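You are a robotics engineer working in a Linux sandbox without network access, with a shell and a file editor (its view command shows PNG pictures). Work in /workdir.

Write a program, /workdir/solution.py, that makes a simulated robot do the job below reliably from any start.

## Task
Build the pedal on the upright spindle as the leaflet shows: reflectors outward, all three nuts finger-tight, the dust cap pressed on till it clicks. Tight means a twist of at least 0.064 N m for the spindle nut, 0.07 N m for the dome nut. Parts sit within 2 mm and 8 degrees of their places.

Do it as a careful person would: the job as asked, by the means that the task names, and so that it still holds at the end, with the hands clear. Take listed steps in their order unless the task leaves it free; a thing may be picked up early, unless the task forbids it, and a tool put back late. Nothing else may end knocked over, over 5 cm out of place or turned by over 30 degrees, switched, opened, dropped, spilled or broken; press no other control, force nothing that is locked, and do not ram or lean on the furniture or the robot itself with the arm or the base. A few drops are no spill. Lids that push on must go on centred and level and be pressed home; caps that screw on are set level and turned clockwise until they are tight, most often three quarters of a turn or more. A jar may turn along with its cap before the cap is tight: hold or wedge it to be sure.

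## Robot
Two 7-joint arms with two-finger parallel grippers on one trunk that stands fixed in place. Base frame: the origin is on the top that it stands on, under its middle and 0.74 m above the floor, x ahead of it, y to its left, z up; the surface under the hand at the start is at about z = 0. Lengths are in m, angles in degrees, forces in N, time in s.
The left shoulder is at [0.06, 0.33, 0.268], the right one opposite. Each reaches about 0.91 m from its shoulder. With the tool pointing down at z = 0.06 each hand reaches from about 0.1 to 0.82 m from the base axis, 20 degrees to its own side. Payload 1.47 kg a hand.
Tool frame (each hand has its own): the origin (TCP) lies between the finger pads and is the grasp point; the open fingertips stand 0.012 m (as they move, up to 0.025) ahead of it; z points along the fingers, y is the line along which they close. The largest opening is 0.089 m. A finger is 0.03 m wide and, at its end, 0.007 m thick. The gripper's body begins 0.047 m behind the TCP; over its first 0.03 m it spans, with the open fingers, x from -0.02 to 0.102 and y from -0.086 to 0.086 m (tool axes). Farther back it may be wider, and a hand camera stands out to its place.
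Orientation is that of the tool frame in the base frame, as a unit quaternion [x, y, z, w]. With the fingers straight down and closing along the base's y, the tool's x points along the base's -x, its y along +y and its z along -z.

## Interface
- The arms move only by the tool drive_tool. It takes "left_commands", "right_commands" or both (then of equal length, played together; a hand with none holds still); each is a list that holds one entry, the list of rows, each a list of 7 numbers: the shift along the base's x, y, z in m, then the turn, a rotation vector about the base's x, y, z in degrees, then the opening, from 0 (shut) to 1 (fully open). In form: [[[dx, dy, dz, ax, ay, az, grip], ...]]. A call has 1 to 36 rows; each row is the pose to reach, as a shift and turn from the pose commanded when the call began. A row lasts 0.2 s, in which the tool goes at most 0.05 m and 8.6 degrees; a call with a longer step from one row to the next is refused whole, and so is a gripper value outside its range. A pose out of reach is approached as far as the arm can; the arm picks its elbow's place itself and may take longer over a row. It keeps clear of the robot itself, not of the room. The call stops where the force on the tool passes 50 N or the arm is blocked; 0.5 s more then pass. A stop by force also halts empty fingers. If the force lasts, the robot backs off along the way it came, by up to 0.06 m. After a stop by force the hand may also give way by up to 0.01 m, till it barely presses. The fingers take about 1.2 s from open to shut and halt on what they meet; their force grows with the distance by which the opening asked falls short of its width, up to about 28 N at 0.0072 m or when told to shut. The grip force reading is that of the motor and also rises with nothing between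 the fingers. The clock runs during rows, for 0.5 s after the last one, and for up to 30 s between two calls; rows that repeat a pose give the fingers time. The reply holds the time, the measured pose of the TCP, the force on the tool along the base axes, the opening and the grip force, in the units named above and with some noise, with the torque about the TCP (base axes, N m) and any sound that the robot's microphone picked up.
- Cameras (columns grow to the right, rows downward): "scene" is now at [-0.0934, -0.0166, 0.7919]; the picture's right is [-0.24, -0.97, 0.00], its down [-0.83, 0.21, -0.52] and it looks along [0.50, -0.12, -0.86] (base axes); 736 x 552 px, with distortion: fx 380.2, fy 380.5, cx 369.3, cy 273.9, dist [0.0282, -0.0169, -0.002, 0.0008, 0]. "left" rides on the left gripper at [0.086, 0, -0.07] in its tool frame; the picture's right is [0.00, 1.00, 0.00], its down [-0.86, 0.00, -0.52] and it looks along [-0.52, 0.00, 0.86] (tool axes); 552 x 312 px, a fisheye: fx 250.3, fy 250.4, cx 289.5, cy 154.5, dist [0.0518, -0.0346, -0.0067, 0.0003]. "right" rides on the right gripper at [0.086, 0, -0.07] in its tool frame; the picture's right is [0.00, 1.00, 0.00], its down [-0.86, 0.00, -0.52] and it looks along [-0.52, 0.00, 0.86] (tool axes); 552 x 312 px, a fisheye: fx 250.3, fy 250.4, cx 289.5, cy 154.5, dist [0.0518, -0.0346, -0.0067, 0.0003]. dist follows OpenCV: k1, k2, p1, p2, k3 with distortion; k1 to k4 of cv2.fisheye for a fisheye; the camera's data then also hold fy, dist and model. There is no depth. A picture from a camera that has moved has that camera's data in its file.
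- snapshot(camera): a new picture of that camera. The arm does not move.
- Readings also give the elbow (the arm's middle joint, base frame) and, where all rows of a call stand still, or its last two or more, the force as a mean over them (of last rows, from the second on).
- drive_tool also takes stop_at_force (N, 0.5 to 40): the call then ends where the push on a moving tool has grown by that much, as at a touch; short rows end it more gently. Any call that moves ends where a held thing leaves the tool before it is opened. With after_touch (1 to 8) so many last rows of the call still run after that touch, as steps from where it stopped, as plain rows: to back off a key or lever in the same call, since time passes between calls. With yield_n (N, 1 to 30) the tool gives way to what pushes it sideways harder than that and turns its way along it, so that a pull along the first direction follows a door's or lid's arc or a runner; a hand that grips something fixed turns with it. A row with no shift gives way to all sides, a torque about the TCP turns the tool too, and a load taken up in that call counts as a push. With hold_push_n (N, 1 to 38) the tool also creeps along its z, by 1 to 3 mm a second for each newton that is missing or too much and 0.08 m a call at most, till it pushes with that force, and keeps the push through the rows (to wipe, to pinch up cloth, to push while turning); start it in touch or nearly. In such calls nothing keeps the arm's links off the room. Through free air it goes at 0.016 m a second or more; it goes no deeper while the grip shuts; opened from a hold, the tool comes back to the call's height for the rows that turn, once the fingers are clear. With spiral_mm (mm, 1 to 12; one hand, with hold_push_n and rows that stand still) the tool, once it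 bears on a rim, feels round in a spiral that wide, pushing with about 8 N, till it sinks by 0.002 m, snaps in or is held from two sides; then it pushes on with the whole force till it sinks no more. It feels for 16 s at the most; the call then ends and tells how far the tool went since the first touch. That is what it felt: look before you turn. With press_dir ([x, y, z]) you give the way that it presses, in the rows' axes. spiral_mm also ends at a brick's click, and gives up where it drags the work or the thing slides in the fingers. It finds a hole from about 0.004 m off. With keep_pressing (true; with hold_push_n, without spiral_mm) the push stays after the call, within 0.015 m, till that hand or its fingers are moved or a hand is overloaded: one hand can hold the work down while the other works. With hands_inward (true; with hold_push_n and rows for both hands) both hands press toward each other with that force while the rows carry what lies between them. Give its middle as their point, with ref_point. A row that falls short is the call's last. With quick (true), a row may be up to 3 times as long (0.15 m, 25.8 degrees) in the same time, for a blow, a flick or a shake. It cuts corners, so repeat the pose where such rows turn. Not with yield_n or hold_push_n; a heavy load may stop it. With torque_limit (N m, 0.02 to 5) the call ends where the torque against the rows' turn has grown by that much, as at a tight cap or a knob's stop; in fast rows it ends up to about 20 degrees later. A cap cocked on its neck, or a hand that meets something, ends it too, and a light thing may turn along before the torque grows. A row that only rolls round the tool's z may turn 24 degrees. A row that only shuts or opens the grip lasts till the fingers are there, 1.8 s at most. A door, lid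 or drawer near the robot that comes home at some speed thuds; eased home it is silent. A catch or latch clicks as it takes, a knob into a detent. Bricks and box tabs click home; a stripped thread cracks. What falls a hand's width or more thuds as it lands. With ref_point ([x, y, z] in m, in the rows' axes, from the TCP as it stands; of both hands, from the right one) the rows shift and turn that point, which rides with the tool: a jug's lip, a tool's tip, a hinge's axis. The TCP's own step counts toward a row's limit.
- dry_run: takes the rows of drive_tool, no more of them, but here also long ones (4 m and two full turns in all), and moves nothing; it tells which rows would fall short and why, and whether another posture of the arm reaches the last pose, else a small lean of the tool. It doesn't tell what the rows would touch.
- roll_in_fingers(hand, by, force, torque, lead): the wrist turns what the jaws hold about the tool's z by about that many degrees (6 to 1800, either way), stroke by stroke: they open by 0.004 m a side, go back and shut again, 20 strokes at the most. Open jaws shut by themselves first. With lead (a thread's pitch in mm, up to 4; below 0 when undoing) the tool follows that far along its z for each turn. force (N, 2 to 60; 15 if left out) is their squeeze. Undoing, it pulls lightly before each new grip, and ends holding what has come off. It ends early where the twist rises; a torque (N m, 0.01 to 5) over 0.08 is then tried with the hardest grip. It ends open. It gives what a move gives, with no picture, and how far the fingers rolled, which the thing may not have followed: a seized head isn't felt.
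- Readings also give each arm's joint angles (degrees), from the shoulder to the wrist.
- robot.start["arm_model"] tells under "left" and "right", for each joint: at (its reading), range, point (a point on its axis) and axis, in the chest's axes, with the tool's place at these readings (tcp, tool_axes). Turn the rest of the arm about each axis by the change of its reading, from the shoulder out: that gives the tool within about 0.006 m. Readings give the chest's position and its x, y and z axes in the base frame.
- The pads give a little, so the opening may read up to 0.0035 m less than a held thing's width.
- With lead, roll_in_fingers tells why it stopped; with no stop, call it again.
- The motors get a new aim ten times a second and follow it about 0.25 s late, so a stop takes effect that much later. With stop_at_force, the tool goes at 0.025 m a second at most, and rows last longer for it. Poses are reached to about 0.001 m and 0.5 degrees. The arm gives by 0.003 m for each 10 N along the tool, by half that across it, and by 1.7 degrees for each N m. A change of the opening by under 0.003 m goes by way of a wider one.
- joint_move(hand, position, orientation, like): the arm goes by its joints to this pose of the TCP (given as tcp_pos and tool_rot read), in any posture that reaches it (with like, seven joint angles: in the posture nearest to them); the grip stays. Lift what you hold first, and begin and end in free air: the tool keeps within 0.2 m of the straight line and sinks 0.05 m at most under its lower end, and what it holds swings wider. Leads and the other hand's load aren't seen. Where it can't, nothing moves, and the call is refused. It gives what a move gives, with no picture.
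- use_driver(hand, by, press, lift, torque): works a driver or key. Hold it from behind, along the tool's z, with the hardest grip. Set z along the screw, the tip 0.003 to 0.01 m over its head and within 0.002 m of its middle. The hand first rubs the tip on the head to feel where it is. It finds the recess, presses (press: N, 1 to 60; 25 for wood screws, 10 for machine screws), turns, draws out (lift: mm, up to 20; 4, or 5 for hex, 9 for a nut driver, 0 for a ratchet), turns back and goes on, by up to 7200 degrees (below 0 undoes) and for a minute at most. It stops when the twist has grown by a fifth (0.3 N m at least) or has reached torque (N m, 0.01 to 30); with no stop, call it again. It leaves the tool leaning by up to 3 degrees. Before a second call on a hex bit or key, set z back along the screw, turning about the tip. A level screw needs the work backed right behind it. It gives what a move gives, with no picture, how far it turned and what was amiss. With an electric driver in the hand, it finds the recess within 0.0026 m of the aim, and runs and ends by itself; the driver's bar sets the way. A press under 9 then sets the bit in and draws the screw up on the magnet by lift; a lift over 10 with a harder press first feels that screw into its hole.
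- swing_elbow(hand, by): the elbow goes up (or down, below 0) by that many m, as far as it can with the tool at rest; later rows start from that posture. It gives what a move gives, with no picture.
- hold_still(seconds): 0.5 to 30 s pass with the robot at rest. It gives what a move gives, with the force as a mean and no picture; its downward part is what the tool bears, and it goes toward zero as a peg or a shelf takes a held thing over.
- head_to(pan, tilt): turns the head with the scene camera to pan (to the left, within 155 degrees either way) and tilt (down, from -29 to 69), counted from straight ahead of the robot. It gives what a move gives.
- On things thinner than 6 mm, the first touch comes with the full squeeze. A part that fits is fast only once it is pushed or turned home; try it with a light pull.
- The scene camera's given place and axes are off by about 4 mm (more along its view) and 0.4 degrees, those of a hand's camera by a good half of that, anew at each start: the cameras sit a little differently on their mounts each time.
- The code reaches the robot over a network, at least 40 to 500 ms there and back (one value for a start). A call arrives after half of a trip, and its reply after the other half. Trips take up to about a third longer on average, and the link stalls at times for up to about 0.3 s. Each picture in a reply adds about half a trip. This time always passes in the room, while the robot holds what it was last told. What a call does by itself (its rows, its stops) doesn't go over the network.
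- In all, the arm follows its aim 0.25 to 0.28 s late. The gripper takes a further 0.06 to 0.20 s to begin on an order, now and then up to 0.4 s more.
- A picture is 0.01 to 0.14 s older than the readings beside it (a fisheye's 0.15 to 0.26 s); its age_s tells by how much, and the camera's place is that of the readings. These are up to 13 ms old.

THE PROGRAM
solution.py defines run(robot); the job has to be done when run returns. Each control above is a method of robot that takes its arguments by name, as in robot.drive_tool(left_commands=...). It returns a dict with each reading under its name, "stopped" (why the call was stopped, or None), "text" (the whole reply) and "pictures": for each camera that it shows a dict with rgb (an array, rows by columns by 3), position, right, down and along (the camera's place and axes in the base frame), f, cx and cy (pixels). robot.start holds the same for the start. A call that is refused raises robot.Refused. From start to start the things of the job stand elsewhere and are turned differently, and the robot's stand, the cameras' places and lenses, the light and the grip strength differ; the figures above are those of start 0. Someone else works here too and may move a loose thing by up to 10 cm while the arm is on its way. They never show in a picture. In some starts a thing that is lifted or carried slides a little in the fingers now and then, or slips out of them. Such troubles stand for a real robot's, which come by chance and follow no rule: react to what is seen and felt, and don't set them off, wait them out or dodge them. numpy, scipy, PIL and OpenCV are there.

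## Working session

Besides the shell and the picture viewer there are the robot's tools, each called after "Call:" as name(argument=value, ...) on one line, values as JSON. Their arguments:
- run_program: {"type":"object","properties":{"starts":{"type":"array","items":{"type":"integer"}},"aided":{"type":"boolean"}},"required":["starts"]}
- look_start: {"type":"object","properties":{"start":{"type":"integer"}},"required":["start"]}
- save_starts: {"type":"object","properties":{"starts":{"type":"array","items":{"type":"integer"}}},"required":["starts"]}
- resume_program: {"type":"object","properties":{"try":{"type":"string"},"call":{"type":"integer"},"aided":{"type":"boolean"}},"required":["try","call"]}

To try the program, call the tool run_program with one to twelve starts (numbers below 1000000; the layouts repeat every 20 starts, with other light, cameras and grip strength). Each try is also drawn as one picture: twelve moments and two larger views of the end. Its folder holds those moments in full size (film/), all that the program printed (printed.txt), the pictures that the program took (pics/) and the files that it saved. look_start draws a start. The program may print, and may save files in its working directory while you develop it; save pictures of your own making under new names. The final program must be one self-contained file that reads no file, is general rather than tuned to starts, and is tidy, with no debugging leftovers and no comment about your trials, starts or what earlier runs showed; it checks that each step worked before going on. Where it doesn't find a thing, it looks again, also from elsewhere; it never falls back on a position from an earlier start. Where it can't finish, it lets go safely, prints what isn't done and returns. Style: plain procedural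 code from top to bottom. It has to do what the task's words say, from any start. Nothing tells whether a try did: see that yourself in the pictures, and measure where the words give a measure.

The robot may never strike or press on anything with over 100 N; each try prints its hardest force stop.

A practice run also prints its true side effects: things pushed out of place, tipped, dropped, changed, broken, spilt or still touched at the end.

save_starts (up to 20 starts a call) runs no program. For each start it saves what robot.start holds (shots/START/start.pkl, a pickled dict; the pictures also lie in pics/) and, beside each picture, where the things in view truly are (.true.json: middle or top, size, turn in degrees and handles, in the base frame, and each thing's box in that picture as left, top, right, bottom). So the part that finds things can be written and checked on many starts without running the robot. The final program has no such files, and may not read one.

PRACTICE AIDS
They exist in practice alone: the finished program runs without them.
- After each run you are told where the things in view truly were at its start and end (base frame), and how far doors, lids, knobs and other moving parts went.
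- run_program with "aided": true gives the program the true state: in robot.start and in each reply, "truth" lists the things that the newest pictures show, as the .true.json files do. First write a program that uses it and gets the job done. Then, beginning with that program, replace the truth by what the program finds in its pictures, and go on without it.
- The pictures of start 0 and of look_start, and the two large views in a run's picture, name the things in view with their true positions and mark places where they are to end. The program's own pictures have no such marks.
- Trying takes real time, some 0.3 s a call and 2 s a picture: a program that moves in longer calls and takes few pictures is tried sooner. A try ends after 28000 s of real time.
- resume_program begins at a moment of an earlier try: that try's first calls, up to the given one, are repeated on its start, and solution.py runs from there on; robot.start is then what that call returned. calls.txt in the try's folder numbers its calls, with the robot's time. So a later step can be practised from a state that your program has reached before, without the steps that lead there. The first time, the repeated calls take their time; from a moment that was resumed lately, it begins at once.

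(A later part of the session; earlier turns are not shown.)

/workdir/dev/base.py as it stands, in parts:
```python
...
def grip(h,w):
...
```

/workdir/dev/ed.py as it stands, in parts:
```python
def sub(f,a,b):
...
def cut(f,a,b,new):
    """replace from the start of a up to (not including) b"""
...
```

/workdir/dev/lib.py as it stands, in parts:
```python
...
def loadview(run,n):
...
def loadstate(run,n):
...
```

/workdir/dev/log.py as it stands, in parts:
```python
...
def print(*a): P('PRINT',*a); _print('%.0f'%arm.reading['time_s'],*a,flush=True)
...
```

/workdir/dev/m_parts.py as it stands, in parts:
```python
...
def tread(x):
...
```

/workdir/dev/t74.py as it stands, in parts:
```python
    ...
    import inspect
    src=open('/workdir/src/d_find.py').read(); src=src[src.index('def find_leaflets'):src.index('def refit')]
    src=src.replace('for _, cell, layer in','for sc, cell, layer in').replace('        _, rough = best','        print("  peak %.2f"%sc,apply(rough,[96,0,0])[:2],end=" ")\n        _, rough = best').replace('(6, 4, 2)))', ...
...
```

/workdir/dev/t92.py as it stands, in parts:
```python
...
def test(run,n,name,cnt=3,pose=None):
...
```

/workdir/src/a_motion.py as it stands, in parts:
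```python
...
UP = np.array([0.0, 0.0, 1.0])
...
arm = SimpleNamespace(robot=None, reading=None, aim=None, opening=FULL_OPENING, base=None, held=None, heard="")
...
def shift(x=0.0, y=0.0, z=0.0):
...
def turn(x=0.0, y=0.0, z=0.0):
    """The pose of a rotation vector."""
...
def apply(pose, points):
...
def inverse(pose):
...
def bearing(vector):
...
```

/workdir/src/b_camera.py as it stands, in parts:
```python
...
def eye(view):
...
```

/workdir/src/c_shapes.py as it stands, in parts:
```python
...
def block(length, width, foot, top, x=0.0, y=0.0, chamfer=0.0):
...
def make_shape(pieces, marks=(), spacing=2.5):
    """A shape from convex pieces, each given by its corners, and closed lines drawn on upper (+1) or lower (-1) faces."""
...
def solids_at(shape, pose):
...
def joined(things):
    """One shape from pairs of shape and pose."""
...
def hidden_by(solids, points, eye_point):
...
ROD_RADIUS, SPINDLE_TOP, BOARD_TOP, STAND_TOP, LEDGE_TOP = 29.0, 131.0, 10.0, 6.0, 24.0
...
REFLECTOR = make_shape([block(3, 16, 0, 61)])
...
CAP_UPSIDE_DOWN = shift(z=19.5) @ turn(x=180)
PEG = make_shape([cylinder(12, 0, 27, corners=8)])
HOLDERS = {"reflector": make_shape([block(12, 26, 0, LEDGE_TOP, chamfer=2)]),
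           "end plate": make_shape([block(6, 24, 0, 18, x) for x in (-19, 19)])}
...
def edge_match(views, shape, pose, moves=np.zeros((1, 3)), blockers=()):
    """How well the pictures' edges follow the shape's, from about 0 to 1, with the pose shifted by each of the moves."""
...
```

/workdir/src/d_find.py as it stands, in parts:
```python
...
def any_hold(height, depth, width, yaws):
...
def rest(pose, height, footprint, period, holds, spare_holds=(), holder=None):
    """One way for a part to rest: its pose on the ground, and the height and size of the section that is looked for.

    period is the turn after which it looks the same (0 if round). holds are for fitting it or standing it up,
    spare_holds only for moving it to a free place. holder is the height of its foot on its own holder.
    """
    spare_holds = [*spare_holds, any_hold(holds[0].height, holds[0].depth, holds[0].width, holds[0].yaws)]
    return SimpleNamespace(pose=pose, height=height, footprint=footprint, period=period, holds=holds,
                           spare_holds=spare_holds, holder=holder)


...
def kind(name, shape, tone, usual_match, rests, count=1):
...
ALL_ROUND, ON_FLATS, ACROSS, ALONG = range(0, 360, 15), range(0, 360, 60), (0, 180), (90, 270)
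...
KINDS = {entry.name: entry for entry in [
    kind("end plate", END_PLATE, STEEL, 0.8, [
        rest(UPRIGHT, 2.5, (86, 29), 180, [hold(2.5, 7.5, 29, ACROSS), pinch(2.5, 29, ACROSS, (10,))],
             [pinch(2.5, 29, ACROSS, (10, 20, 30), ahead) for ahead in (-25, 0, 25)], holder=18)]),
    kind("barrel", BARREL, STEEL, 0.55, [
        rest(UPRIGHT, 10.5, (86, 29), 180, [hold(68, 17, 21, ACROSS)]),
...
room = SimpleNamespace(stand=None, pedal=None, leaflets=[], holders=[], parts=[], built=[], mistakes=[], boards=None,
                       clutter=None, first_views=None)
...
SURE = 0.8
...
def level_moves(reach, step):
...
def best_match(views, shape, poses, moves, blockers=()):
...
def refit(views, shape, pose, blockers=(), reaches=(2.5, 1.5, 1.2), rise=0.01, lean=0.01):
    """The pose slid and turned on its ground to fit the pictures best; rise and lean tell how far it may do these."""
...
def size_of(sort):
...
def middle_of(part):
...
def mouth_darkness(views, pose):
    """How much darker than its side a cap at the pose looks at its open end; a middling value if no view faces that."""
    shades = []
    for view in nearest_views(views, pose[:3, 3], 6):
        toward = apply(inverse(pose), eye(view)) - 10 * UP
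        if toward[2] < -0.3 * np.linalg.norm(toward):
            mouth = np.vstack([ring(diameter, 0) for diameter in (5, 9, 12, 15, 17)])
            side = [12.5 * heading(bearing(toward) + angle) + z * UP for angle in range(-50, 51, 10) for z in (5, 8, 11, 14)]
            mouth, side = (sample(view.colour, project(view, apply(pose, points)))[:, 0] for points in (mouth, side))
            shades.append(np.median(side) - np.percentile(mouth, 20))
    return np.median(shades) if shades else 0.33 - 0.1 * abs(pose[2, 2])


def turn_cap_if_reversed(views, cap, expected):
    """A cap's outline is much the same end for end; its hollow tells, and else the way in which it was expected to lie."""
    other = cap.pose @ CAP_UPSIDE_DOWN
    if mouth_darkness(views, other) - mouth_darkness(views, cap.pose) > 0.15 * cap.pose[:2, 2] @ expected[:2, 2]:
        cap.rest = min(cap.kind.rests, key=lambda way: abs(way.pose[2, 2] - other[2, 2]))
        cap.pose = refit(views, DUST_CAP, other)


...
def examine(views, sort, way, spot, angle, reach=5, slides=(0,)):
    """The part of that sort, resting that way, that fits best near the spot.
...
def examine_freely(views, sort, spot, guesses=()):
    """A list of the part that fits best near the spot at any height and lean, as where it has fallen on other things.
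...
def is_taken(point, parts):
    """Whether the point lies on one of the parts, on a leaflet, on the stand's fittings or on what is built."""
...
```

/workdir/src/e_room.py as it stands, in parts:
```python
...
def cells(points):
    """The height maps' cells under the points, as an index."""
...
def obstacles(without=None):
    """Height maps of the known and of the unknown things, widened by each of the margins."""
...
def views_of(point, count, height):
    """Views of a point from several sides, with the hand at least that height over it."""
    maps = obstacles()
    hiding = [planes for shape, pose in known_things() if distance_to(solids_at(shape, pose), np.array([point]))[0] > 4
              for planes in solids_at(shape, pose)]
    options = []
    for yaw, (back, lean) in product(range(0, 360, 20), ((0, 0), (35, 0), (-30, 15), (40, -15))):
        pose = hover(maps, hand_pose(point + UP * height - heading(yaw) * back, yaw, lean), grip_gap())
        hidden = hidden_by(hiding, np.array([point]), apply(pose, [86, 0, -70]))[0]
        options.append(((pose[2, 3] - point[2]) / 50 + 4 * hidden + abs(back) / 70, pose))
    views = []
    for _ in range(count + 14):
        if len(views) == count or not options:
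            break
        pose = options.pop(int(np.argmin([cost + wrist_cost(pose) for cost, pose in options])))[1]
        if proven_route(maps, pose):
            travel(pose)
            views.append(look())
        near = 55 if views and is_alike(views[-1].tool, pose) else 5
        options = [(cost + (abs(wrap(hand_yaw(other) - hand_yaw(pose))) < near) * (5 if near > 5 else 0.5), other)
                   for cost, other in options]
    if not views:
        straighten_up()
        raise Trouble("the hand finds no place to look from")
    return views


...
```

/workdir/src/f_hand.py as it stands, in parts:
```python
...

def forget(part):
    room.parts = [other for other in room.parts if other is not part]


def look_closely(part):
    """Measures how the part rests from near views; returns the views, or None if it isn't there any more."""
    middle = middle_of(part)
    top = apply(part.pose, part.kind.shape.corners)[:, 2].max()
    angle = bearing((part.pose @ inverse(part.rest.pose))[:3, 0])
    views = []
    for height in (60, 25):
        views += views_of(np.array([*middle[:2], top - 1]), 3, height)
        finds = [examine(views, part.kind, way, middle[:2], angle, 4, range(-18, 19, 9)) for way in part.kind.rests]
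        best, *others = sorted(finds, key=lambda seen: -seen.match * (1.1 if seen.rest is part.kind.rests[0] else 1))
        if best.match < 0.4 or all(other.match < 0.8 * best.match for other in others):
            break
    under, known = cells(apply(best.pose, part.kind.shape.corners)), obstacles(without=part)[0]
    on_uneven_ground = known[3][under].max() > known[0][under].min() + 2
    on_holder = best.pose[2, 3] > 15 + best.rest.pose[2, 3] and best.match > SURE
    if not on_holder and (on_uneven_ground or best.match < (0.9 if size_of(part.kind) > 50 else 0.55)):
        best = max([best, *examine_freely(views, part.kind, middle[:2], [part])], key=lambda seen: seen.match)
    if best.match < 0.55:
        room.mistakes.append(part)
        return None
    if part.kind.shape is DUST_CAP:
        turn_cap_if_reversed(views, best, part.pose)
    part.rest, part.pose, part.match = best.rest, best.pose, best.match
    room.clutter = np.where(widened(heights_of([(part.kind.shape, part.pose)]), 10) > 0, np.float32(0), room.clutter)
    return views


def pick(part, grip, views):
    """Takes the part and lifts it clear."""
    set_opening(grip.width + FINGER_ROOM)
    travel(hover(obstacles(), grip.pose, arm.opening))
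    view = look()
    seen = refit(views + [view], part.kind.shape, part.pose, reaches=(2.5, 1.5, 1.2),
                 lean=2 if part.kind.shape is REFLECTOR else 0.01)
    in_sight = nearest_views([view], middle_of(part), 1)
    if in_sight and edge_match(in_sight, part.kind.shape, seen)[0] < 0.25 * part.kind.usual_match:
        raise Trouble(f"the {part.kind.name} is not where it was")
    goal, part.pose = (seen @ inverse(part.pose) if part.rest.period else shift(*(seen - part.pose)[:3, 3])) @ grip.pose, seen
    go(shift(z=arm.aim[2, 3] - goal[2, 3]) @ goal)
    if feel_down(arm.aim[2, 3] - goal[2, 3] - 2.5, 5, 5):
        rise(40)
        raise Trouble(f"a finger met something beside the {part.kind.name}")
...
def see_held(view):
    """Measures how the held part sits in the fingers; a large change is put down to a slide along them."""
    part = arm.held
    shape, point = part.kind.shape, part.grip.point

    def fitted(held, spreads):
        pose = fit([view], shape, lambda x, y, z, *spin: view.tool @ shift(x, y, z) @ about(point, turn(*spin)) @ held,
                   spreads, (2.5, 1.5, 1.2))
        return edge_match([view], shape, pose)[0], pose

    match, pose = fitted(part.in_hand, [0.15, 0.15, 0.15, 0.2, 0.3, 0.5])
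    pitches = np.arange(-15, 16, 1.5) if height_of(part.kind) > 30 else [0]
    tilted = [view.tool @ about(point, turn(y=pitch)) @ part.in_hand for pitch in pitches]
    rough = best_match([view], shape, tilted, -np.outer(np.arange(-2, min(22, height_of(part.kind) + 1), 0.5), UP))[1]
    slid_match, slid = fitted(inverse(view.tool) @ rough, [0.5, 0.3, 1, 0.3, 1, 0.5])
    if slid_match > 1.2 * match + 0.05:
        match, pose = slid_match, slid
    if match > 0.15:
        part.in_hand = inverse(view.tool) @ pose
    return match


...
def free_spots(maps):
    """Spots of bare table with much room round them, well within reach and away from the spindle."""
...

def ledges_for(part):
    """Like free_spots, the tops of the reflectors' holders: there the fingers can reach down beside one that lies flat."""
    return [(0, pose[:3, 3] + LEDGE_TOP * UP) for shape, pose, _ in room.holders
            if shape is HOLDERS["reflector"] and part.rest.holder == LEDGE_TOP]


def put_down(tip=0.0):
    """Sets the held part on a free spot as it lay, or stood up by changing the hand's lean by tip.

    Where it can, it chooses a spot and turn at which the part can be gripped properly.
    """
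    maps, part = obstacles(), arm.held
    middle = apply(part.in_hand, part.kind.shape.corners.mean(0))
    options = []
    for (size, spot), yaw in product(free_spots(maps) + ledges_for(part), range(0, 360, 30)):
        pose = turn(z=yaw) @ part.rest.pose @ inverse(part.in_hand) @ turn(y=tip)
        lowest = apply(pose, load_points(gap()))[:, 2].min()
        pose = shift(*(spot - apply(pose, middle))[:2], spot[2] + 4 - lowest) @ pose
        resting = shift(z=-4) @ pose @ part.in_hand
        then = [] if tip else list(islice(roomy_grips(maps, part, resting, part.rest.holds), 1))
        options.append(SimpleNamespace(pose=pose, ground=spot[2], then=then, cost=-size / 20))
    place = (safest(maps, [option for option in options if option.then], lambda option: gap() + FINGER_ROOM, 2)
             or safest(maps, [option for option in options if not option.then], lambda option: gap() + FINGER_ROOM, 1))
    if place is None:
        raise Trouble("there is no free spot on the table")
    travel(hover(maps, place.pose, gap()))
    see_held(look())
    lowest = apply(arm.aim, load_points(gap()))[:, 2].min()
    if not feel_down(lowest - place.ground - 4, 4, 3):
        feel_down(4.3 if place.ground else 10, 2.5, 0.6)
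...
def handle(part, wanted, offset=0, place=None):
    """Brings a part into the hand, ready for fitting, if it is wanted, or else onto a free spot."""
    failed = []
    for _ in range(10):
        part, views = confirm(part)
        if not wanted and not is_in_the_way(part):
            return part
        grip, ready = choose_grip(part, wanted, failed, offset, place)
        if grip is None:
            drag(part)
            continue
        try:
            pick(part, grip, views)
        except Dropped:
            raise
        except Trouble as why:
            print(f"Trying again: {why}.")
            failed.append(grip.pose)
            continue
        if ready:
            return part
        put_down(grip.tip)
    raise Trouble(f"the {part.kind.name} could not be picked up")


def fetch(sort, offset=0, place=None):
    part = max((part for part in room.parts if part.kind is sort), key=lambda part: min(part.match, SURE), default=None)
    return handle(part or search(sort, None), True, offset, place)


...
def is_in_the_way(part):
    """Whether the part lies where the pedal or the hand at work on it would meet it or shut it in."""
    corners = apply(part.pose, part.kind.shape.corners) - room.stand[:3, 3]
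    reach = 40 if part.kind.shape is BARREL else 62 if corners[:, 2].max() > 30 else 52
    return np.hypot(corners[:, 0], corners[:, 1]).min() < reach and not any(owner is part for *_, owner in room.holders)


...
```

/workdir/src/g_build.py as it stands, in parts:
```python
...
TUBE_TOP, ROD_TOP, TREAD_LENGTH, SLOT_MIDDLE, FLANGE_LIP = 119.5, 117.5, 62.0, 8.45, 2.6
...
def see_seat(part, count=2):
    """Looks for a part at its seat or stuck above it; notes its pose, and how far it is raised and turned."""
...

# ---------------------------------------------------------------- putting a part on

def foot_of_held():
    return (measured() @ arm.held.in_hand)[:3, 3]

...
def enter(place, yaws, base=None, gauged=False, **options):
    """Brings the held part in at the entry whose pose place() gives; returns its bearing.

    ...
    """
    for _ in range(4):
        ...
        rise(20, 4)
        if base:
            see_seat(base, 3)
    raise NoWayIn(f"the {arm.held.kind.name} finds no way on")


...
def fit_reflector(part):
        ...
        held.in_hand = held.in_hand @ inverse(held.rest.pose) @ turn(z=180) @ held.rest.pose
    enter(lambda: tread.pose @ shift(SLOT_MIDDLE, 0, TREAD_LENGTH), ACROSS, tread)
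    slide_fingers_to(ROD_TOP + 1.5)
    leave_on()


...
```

```bash
cd /workdir; export OMP_NUM_THREADS=1 OPENBLAS_NUM_THREADS=1; cat > /tmp/e8.py <<'EOF'
exec(open('/workdir/dev/ed.py').read())
sub('d_find.py','''    """How much darker than its side a cap at the pose looks at its open end; a middling value if no view faces that."""''',
 '''    """How much darker than its side and the table a cap looks at its open end; a middling value if no view faces that."""''')
sub('d_find.py','shades.append(np.median(side) - np.percentile(mouth, 20))','shades.append(np.median(side) / 2 - np.percentile(mouth, 20))')
sub('d_find.py','else 0.33 - 0.1 * abs(pose[2, 2])','else 0.83 - 0.21 * abs(pose[2, 2])')
sub('d_find.py','> 0.15 * cap.pose[:2, 2]','> 0.08 * cap.pose[:2, 2]')
sub('f_hand.py','lean=2 if part.kind.shape is REFLECTOR else 0.01','lean=2 if part.rest is KINDS["reflector"].rests[0] else 0.01')
sub('g_build.py','''    enter(lambda: tread.pose @ shift(SLOT_MIDDLE, 0, TREAD_LENGTH), ACROSS, tread)
''','''    by_its_edges = held.grip.width > 3
    enter(lambda: tread.pose @ shift(SLOT_MIDDLE, 0, TREAD_LENGTH), ACROSS, tread,
          twists=(0, 1.5, 0, -1.5) if by_its_edges else (0,))
''')
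sub('g_build.py','''        if base:
            see_seat(base, 3)
''','''        if base:
            measure_anew(base)
''')
sub('g_build.py','''

# ---------------------------------------------------------------- putting a part on
''','''

def measure_anew(part):
    """Looks at a built part again, but keeps what was known of it if the views are poor."""
    known = room.pedal, part.pose
    if not see_seat(part, 3) or abs(part.turned) > 45:
        room.pedal, part.pose = known


# ---------------------------------------------------------------- putting a part on
''')
sub('e_room.py','''        hidden = hidden_by(hiding, np.array([point]), apply(pose, [86, 0, -70]))[0]
''','''        load = solids_at(arm.held.kind.shape, pose @ arm.held.in_hand) if arm.held else []
        hidden = hidden_by(hiding + load, np.array([point]), apply(pose, [86, 0, -70]))[0]
''')
sub('c_shapes.py','make_shape([block(12, 26, 0, LEDGE_TOP, chamfer=2)])','make_shape([block(12, 26, BOARD_TOP, LEDGE_TOP, chamfer=2)], [(HOLDER_SLOT, 1)])')
sub('c_shapes.py','PEG = make_shape','HOLDER_SLOT = np.array([(x, y, LEDGE_TOP) for x, y in ((2, 8.5), (-2, 8.5), (-2, -8.5), (2, -8.5))])\nPEG = make_shape')
cut('f_hand.py','def ledges_for','def put_down','''def free_ledges():
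    """Like free_spots, the tops of the empty reflector holders, where the fingers can reach down beside a flat part.

    They are measured anew, since their board may have slid.
    """
    holders = [(shape, pose) for shape, pose, _ in room.holders if shape is HOLDERS["reflector"]
               and not is_taken(pose[:3, 3] + LEDGE_TOP * UP, room.parts)]
    if holders:
        views = views_of(np.mean([pose[:3, 3] for _, pose in holders], 0) + LEDGE_TOP * UP, 3, 70)
        match, moved = best_match(views, joined(holders), [np.eye(4)], level_moves(24, 1.5))
        for shape, pose in holders if match > 0.12 else ():
            pose[:] = refit(views, shape, best_match(views, shape, [moved @ pose], level_moves(4, 1))[1])
    return [(0, pose[:3, 3] + LEDGE_TOP * UP) for _, pose in holders]


''')
sub('f_hand.py','''    maps, part = obstacles(), arm.held
    middle = apply(part.in_hand, part.kind.shape.corners.mean(0))
    options = []
    for (size, spot), yaw in product(free_spots(maps) + ledges_for(part), range(0, 360, 30)):
''','''    part = arm.held
    ledges = free_ledges() if part.rest.holder == LEDGE_TOP else []
    maps, middle = obstacles(), apply(part.in_hand, part.kind.shape.corners.mean(0))
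    options = []
    for (size, spot), yaw in product(free_spots(maps) + ledges, range(0, 360, 30)):
''')
sub('f_hand.py','''        options.append(SimpleNamespace(pose=pose, ground=spot[2], then=then, cost=-size / 20))
''','''        overhang = np.mean(maps[0][0][cells(apply(resting, [(0, -9, 30), (0, 9, 30)]))] < spot[2])
        if then or not spot[2]:
            options.append(SimpleNamespace(pose=pose, ground=spot[2], then=then, cost=5 * overhang - size / 20))
''')
sub('f_hand.py','''        put_down(grip.tip)
''','''        put_down(grip.tip)
        failed = []
''')
cut('f_hand.py','def look_closely','    if best.match < 0.55:','''def level_finds(views, rough):
    """The best fit near a rough find for each way to rest on level ground, the best first."""
    sort, angle = rough.kind, bearing((rough.pose @ inverse(rough.rest.pose))[:3, 0])
    finds = [examine(views, sort, way, middle_of(rough)[:2], angle, 4, range(-18, 19, 9)) for way in sort.rests]
    return sorted(finds, key=lambda seen: -seen.match * (1.1 if seen.rest is sort.rests[0] else 1))


def look_closely(part):
    """Measures how the part rests from near views; returns the views, or None if it isn't there any more."""
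    middle = middle_of(part)
    top = apply(part.pose, part.kind.shape.corners)[:, 2].max()
    views = []
    for height in (60, 25):
        views += views_of(np.array([*middle[:2], top - 1]), 3, height)
        best, *others = level_finds(views, part)
        if best.match < 0.4 or all(other.match < 0.8 * best.match for other in others):
            break
    under, known = cells(apply(best.pose, part.kind.shape.corners)), obstacles(without=part)[0]
    on_uneven_ground = known[3][under].max() > known[0][under].min() + 2
    on_holder = best.pose[2, 3] > 15 + best.rest.pose[2, 3] and best.match > SURE
    if not on_holder and (on_uneven_ground or best.match < (0.9 if size_of(part.kind) > 50 else 0.55)):
        for free in examine_freely(views, part.kind, middle[:2], [part]):
            best = max([best, free, level_finds(views, free)[0]], key=lambda seen: seen.match)
''')
sub('f_hand.py','''    part = max((part for part in room.parts if part.kind is sort), key=lambda part: min(part.match, SURE), default=None)
''','''    part = max((part for part in room.parts if part.kind is sort), default=None,
               key=lambda part: min(part.match, SURE) + 0.3 * has_holder(part))
''')
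sub('f_hand.py','''and not any(owner is part for *_, owner in room.holders)''','''and not has_holder(part)''')
sub('f_hand.py','''def forget(part):''','''def has_holder(part):
    return any(owner is part for *_, owner in room.holders)


def forget(part):''')
# plate on its edge
sub('d_find.py','''    spare_holds = [*spare_holds, any_hold(holds[0].height, holds[0].depth, holds[0].width, holds[0].yaws)]
''','''    spare_holds = [*spare_holds, *(any_hold(way.height, way.depth, way.width, way.yaws) for way in holds[:1])]
''')
sub('d_find.py','''for ahead in (-25, 0, 25)], holder=18)]),''','''for ahead in (-25, 0, 25)], holder=18),
        rest(shift(0, 1.25, 14.5) @ turn(x=90), 20, (86, 6), 180, [])]),''')
EOF
python3 /tmp/e8.py
cat >> dev/t92.py <<'EOF'
test('040_start9',136,'dust cap',6); test('040_start12',155,'reflector',3)
for run,n in (('040_start12',176),('040_start12',167),('040_start5',0)):
    if not n: break
    V=[loadview(run,j) for j in range(n,n+3)]; loadstate(run,n); views_of=lambda *a:V
    room.parts=[p for p in room.parts if p.kind.name!='reflector']
    H=[(s,p) for s,p,o in room.holders if s is HOLDERS['reflector']]; print([p[:2,3].copy() for s,p in H],best_match(V,joined(H),[np.eye(4)],level_moves(24,1.5))[0]); print(free_ledges(),[edge_match(V,*h) for h in H])
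EOF
python3 dev/t92.py | tail -9; python3 dev/t60.py 040_start7:179 040_start4:102
```

```text
039_start9 239 True 1 0.87 [ 0.47 -0.14  0.5 ] 90 [-0.54 -0.84 -0.  ] 0.1s
039_start9 245 True 1 0.92 [ 0.33 -0.29 -0.5 ] 90 [ 0.5   0.87 -0.  ] 0.1s
039_start9 251 True 2 0.90 [-0.4  -0.12  0.25] 180 [ 0.  0. -1.] 0.3s
040_start9 136 True 2 0.83 [-0.07 -0.32  0.25] 180 [-0. -0. -1.] 0.3s
040_start12 155 True 1 1.81 [ 0.02 -0.22  0.5 ] 90 [ 0.99  0.13 -0.  ] 2.6s
[array([ 395.72, -371.97]), array([ 396.06, -307.88])] 0.2861627441031226
[(0, array([ 387.92, -368.73,   24.  ])), (0, array([ 389.41, -305.34,   24.  ]))] [array([0.11]), array([0.49])]
[array([ 395.72, -371.97]), array([ 396.06, -307.88])] 0.4204921806190234
[(0, array([ 388.77, -368.86,   24.  ])), (0, array([ 389.2 , -305.25,   24.  ]))] [array([0.38]), array([0.44])]
040_start7 179 15s  | end plate r1 0.61 d0 t90 MISSING []
040_start4 102 76s  | tread r1 0.92 d0 t90 | dome nut r0 0.90 d1 t0 | small bearing r1 0.76 d391 t169 MISSING ['barrel']
```

```bash
cd /workdir && export OMP_NUM_THREADS=1 OPENBLAS_NUM_THREADS=1 && cp -r src bak/src_041 && cat dev/mk.sh && wc -l src/*.py && dev/mk.sh dev/log.py; time python3 dev/mock.py | tail -6
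```

```text
#!/bin/bash
# mk.sh [extra files...]  -> solution.py
cd /workdir; cat src/*.py "$@" > solution.py; python3 -c "import solution" && wc -l solution.py; rm -rf __pycache__
   299 src/a_motion.py
   153 src/b_camera.py
   205 src/c_shapes.py
   489 src/d_find.py
   320 src/e_room.py
   363 src/f_hand.py
   569 src/g_build.py
  2398 total
2501 solution.py
1344 Trying again: the pedal doesn't stay square to the stand.
1397 Trying again: the pedal doesn't stay square to the stand.
1450 Trying again: the pedal doesn't stay square to the stand.
1453 Not done: dust cap, because the dust cap could not be fitted.
1456 END real 16 cpu 16
1456 calls 1456
real	0m17.105s
user	0m15.492s
sys	0m1.299s
```

```bash
cd /workdir && cat dev/log.py && cat dev/t15.py && ls tries 2>/dev/null | tail -3; ls
```

```text
# ======================================================== DEV LOGGING
import pickle, time, copy, traceback, os
np.set_printoptions(linewidth=220, suppress=True, precision=1)
D = SimpleNamespace(stack=[], n=0, truth=[], t0=time.time(), tone=0, cap=3600)
TN={'end plate':'pedal end plate','barrel':'pedal barrel','tread':'rubber tread','reflector':'amber reflector','washer':'brass washer'}
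_print=print
LOG=open('log.txt','w')
def P(*a): _print('%6.1f'%arm.reading['time_s'], ' '*len(D.stack), *a, file=LOG, flush=True)
def print(*a): P('PRINT',*a); _print('%.0f'%arm.reading['time_s'],*a,flush=True)
def tru(name, near):
    c=[t for t in D.truth if t['name']==TN.get(name,name)]
    if not c: return ''
    t=min(c,key=lambda t:np.linalg.norm(np.array(t['centre'])*1000-near))
    return 'true-bel %s yaw %s tilt %s'%(np.round(np.array(t['centre'])*1000-near,1),t['yaw'],t['tilt'])
def mid(shape,pose): return apply(pose,(shape.corners.min(0)+shape.corners.max(0))/2)
def heldinfo():
    h=arm.held
    if not h: return ''
    p=measured()@h.in_hand
    return 'foot %s %s'%(p[:3,3],tru(h.kind.name,mid(h.kind.shape,p)))
class Spy:
    def __init__(s,r): s.r=r; s.start=r.start; s.Refused=r.Refused
    def __getattr__(s,n):
        def f(**k):
            if time.time()-D.t0>D.cap: raise SystemError('dev time cap')
            r=getattr(s.r,n)(**k)
            if r.get('truth'): D.truth=r['truth']
            if n=='snapshot': D.pic=r['pictures']['right']
            elif n=='dry_run':
                if 'right hand would fall short' in r: P('   dry:',r['right hand would fall short'][:130])
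            else:
                extra={a:b for a,b in r.items() if not a.startswith(('left','right','chest','head','text','time','truth','pict','stopped','arm_model','stops'))}
                opts={a:b for a,b in k.items() if not a.endswith('commands') and a not in('hand','press_dir')}
                if r['stopped'] or extra or 'hold_push_n' in k or n!='drive_tool' or getattr(D,'verbose',0):
                    old=arm.reading; before=measured()[:3,3]; arm.reading=r
                    P('  >',n if n!='drive_tool' else '',opts,(r['stopped'] or '').replace('(right hand): the force on the tool changed','force').replace('stopped in ','')[:(13 if 'force on the tool changed' in (r['stopped'] or '') else 90)],extra or '','z %.1f'%measured()[2,3],'side',(measured()[:3,3]-before)[:2],'F',r['right_ft_force'],'T',r['right_wrist_torque'],'gap %.1f'%gap(),heldinfo())
                    arm.reading=old
            return r
        return f
def plain(p): return dict(kind=p.kind.name,rest=[r is getattr(p,'rest',p.kind.rests[0]) for r in p.kind.rests].index(True),**{k:getattr(p,k) for k in('pose','seat','in_hand','gap') if hasattr(p,k)},point=p.grip.point if hasattr(p,'grip') else None)
def wrapf(name,after=None,show=True):
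    f=globals()[name]
    def g(*a,**k):
        if show: P(name,*[x for x in a if isinstance(x,(str,int,float))])
        D.stack.append(name)
        try: r=f(*a,**k)
        except Trouble as e: P('TROUBLE',e) if not getattr(e,'said',0) else 0; e.said=1; raise
        finally: D.stack.pop()
        if after: after(r,*a,**k)
        return r
    g.__name__=name
    globals()[name]=g
def after_look(v):
    pickle.dump(dict(pic=D.pic,tool=v.tool,gap=v.opening,stack=list(D.stack),mount=camera.mount,offset=camera.offset,level=0.0,table=camera.table_colour,truth=D.truth,time=arm.reading['time_s'],
        held=plain(arm.held) if arm.held else None,parts=[plain(p) for p in room.parts],built=[plain(p) for p in room.built],stand=room.stand,pedal=room.pedal,leaflets=room.leaflets,holders=[(o.kind.name,p) for s,p,o in room.holders]),open('view%03d.pkl'%D.n,'wb'))
    D.n+=1
wrapf('look',after_look,False)
def restno(p): return ['','L','L2'][[r is p.rest for r in p.kind.rests].index(True)]
def after_survey(r):
    P('mount',camera.mount[:3,3],'offset',camera.offset,'stand',room.stand[:3,3],'yaw %.1f'%bearing(room.stand[:3,0]),'leaflets',len(room.leaflets),'real %d cpu %d'%(time.time()-D.t0,time.process_time()))
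    P('; '.join('%s %d %d %.2f %s'%(p.kind.name,*middle_of(p)[:2],p.match,restno(p)) for p in room.parts))
    pickle.dump((room.boards,room.clutter),open('maps%03d.pkl'%D.n,'wb'))
wrapf('survey',after_survey)
wrapf('take_stock',after_survey)
_drive=drive
def drive(poses,openings=None,**k):
    was=arm.opening; r=_drive(poses,openings,**k)
    if openings and openings[-1]==0 and was>0 and 'pick' in D.stack: P('  shut gap %.1f'%gap(),'z %.1f'%measured()[2,3],r or '',arm.reading['right_gripper_force'])
    return r
wrapf('look_closely',lambda r,p:P(' close',p.kind.name,'views',D.n-(len(r) if r else 3),'n',len(r or ()),'NOT THERE' if not r else '',middle_of(p),'yaw %.0f'%bearing(p.pose[:3,0]),restno(p),'tilt %.0f'%np.degrees(np.arccos(min(1,(p.pose@inverse(p.rest.pose))[2,2]))),'match %.2f'%p.match,tru(p.kind.name,middle_of(p))),False)
wrapf('best_grip',lambda g,*a:P(' grip',None if g is None else 'yaw %.0f lean %.0f point %s roll %.0f clear %s'%(hand_yaw(g.pose),hand_lean(g.pose),g.point,wrist_roll_at(g.pose),clearances(obstacles(a[0]),apply(g.pose,load_points(g.width+FINGER_ROOM))))),False)
wrapf('pick',lambda r,*a:P(' picked gap %.1f'%gap(),'lean',turn_between(a[0].rest.pose,turn(z=-bearing((a[0].pose@inverse(a[0].rest.pose))[:3,0]))@a[0].pose)[:2],heldinfo()),False)
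_ts=tone_shown
def tone_shown(*a): D.tone=_ts(*a); return D.tone
wrapf('see_seat',lambda r,p,count=2:P(' seat view',D.n-count,p.kind.name,'THERE' if r else 'ABSENT','pedal %.1f'%bearing(room.pedal[:3,0]),apply(room.pedal,[0,0,119])[:2]-room.stand[:2,3],'match %.2f tone %.2f raised %.1f turned %.1f off'%(getattr(p,'match',0),D.tone,p.raised,getattr(p,'turned',0)),(inverse(room.pedal@p.seat)@p.pose)[:2,3],tru(p.kind.name,mid(p.kind.shape,p.pose))),False)
_sh=see_held
def see_held(v):
    old=arm.held.in_hand; m=_sh(v); new=arm.held.in_hand
    P('  held view',D.n-1,'%.2f'%m,'d',new[:3,3]-old[:3,3],'rot',turn_between(old,new),heldinfo()); return m
wrapf('find_way_in',lambda r,p,*a,**k:P(' in',foot_of_held()-p,heldinfo()),False)
wrapf('slide_down',lambda r,*a,**k:P(' slid',heldinfo()),False)
wrapf('note_hanging_lower',lambda r,by:P(' hangs lower by %.1f'%by),False)
wrapf('push_down',lambda r,*a:P(' pushed %.1f'%r))
for n in ('search','put_down','drag','square_pedal','turn_by','shake_barrel','free_hand','clear_round_spindle'): wrapf(n)
for n in [n for n in globals() if n.startswith(('fit_','mend_'))]: wrapf(n)
STEPS=[(a,c,globals()[f.__name__],globals()[m.__name__]) for a,c,f,m in STEPS]
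_drive2=drive
def drive(poses,openings=None,**k):
    r=_drive2(poses,openings,**k)
    if 'torque_limit' in k:
        D.strokes=getattr(D,'strokes',0)+1
        if r or D.strokes%8==0:
            T=arm.reading['right_wrist_torque'];F=arm.reading['right_ft_force']; g=gap(); axis=apply(measured(),[0,0,20])
            if D.truth: look()
            P('  stroke',D.strokes,'F',F,'T',T,'gap %.1f'%g,tru('dome nut',axis),'| barrel',tru('barrel',apply(room.pedal,[0,0,77.7])))
    return r
_run=run
def run(robot):
    try: _run(Spy(robot))
    except Exception: print(traceback.format_exc()[-900:])
    print('END real %d cpu %d'%(time.time()-D.t0,time.process_time()))
exec(open('/workdir/dev/lib.py').read())
np.set_printoptions(linewidth=200,suppress=True)
N={'end plate':'pedal end plate','barrel':'pedal barrel','tread':'rubber tread','reflector':'amber reflector','washer':'brass washer'}
for s in map(int,sys.argv[1:]):
    V,T=dataset(s); camera.mount,room.stand,room.leaflets=pickle.load(open(f'/workdir/data/cal{s}.pkl','rb')); room.pedal=room.stand
    for v in V: develop(v)
    room.parts=[]; room.holders=[]; t0=time.time()
    find_parts(V,SEARCH_LOW,SEARCH_HIGH,KINDS.values()); t1=time.time()
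    line=''
    for p in room.parts:
        m=middle_of(p); t=min([t for t in T if t['name']==N.get(p.kind.name,p.kind.name)],key=lambda t:np.linalg.norm(m-np.array(t['centre'])*1000))
        d=np.linalg.norm(m-np.array(t['centre'])*1000); ly=p.rest is not p.kind.rests[0]
        dy=wrap(bearing(p.pose[:3,0])-t['yaw'],p.rest.period) if p.rest.period and not ly else 0
        line+=' %s %.1f%s%s%s'%(p.kind.name[:3],p.match,' d%d'%d if d>3 else '',' L' if ly else '',' y%d'%dy if abs(dy)>5 else '')


    print(s,len(room.parts),line,round(t1-t0),round(time.time()-t1),flush=True)
bak
data
dev
log.txt
pics
runs
shots
solution.py
src
start0
```

```bash
cd /workdir && export OMP_NUM_THREADS=1 OPENBLAS_NUM_THREADS=1 && ls data | head -30 | tr '\n' ' '; time python3 dev/t15.py 0 3 2>&1 | tail
```

```text
cal0.pkl cal1.pkl cal10.pkl cal11.pkl cal12.pkl cal13.pkl cal14.pkl cal15.pkl cal16.pkl cal17.pkl cal18.pkl cal19.pkl cal2.pkl cal3.pkl cal4.pkl cal5.pkl cal6.pkl cal7.pkl cal8.pkl cal9.pkl cand0.pkl cand1.pkl cand10.pkl cand11.pkl cand12.pkl cand13.pkl cand14.pkl cand15.pkl cand16.pkl cand17.pkl 0 13  end 1.1 bar 1.1 tre 1.0 tre 1.0 dus 1.1 ref 1.1 ref 0.9 sma 1.1 lar 0.9 was 1.0 spi 1.0 y-29 dom 1.0 dom 0.6 y17 15 0
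3 13  end 1.1 bar 0.8 tre 1.1 tre 1.1 dus 1.0 ref 1.1 ref 1.0 sma 1.1 lar 1.0 was 1.1 spi 1.0 y28 dom 0.9 dom 0.7 L 14 0
real	0m32.123s
user	0m31.356s
sys	0m0.568s
```

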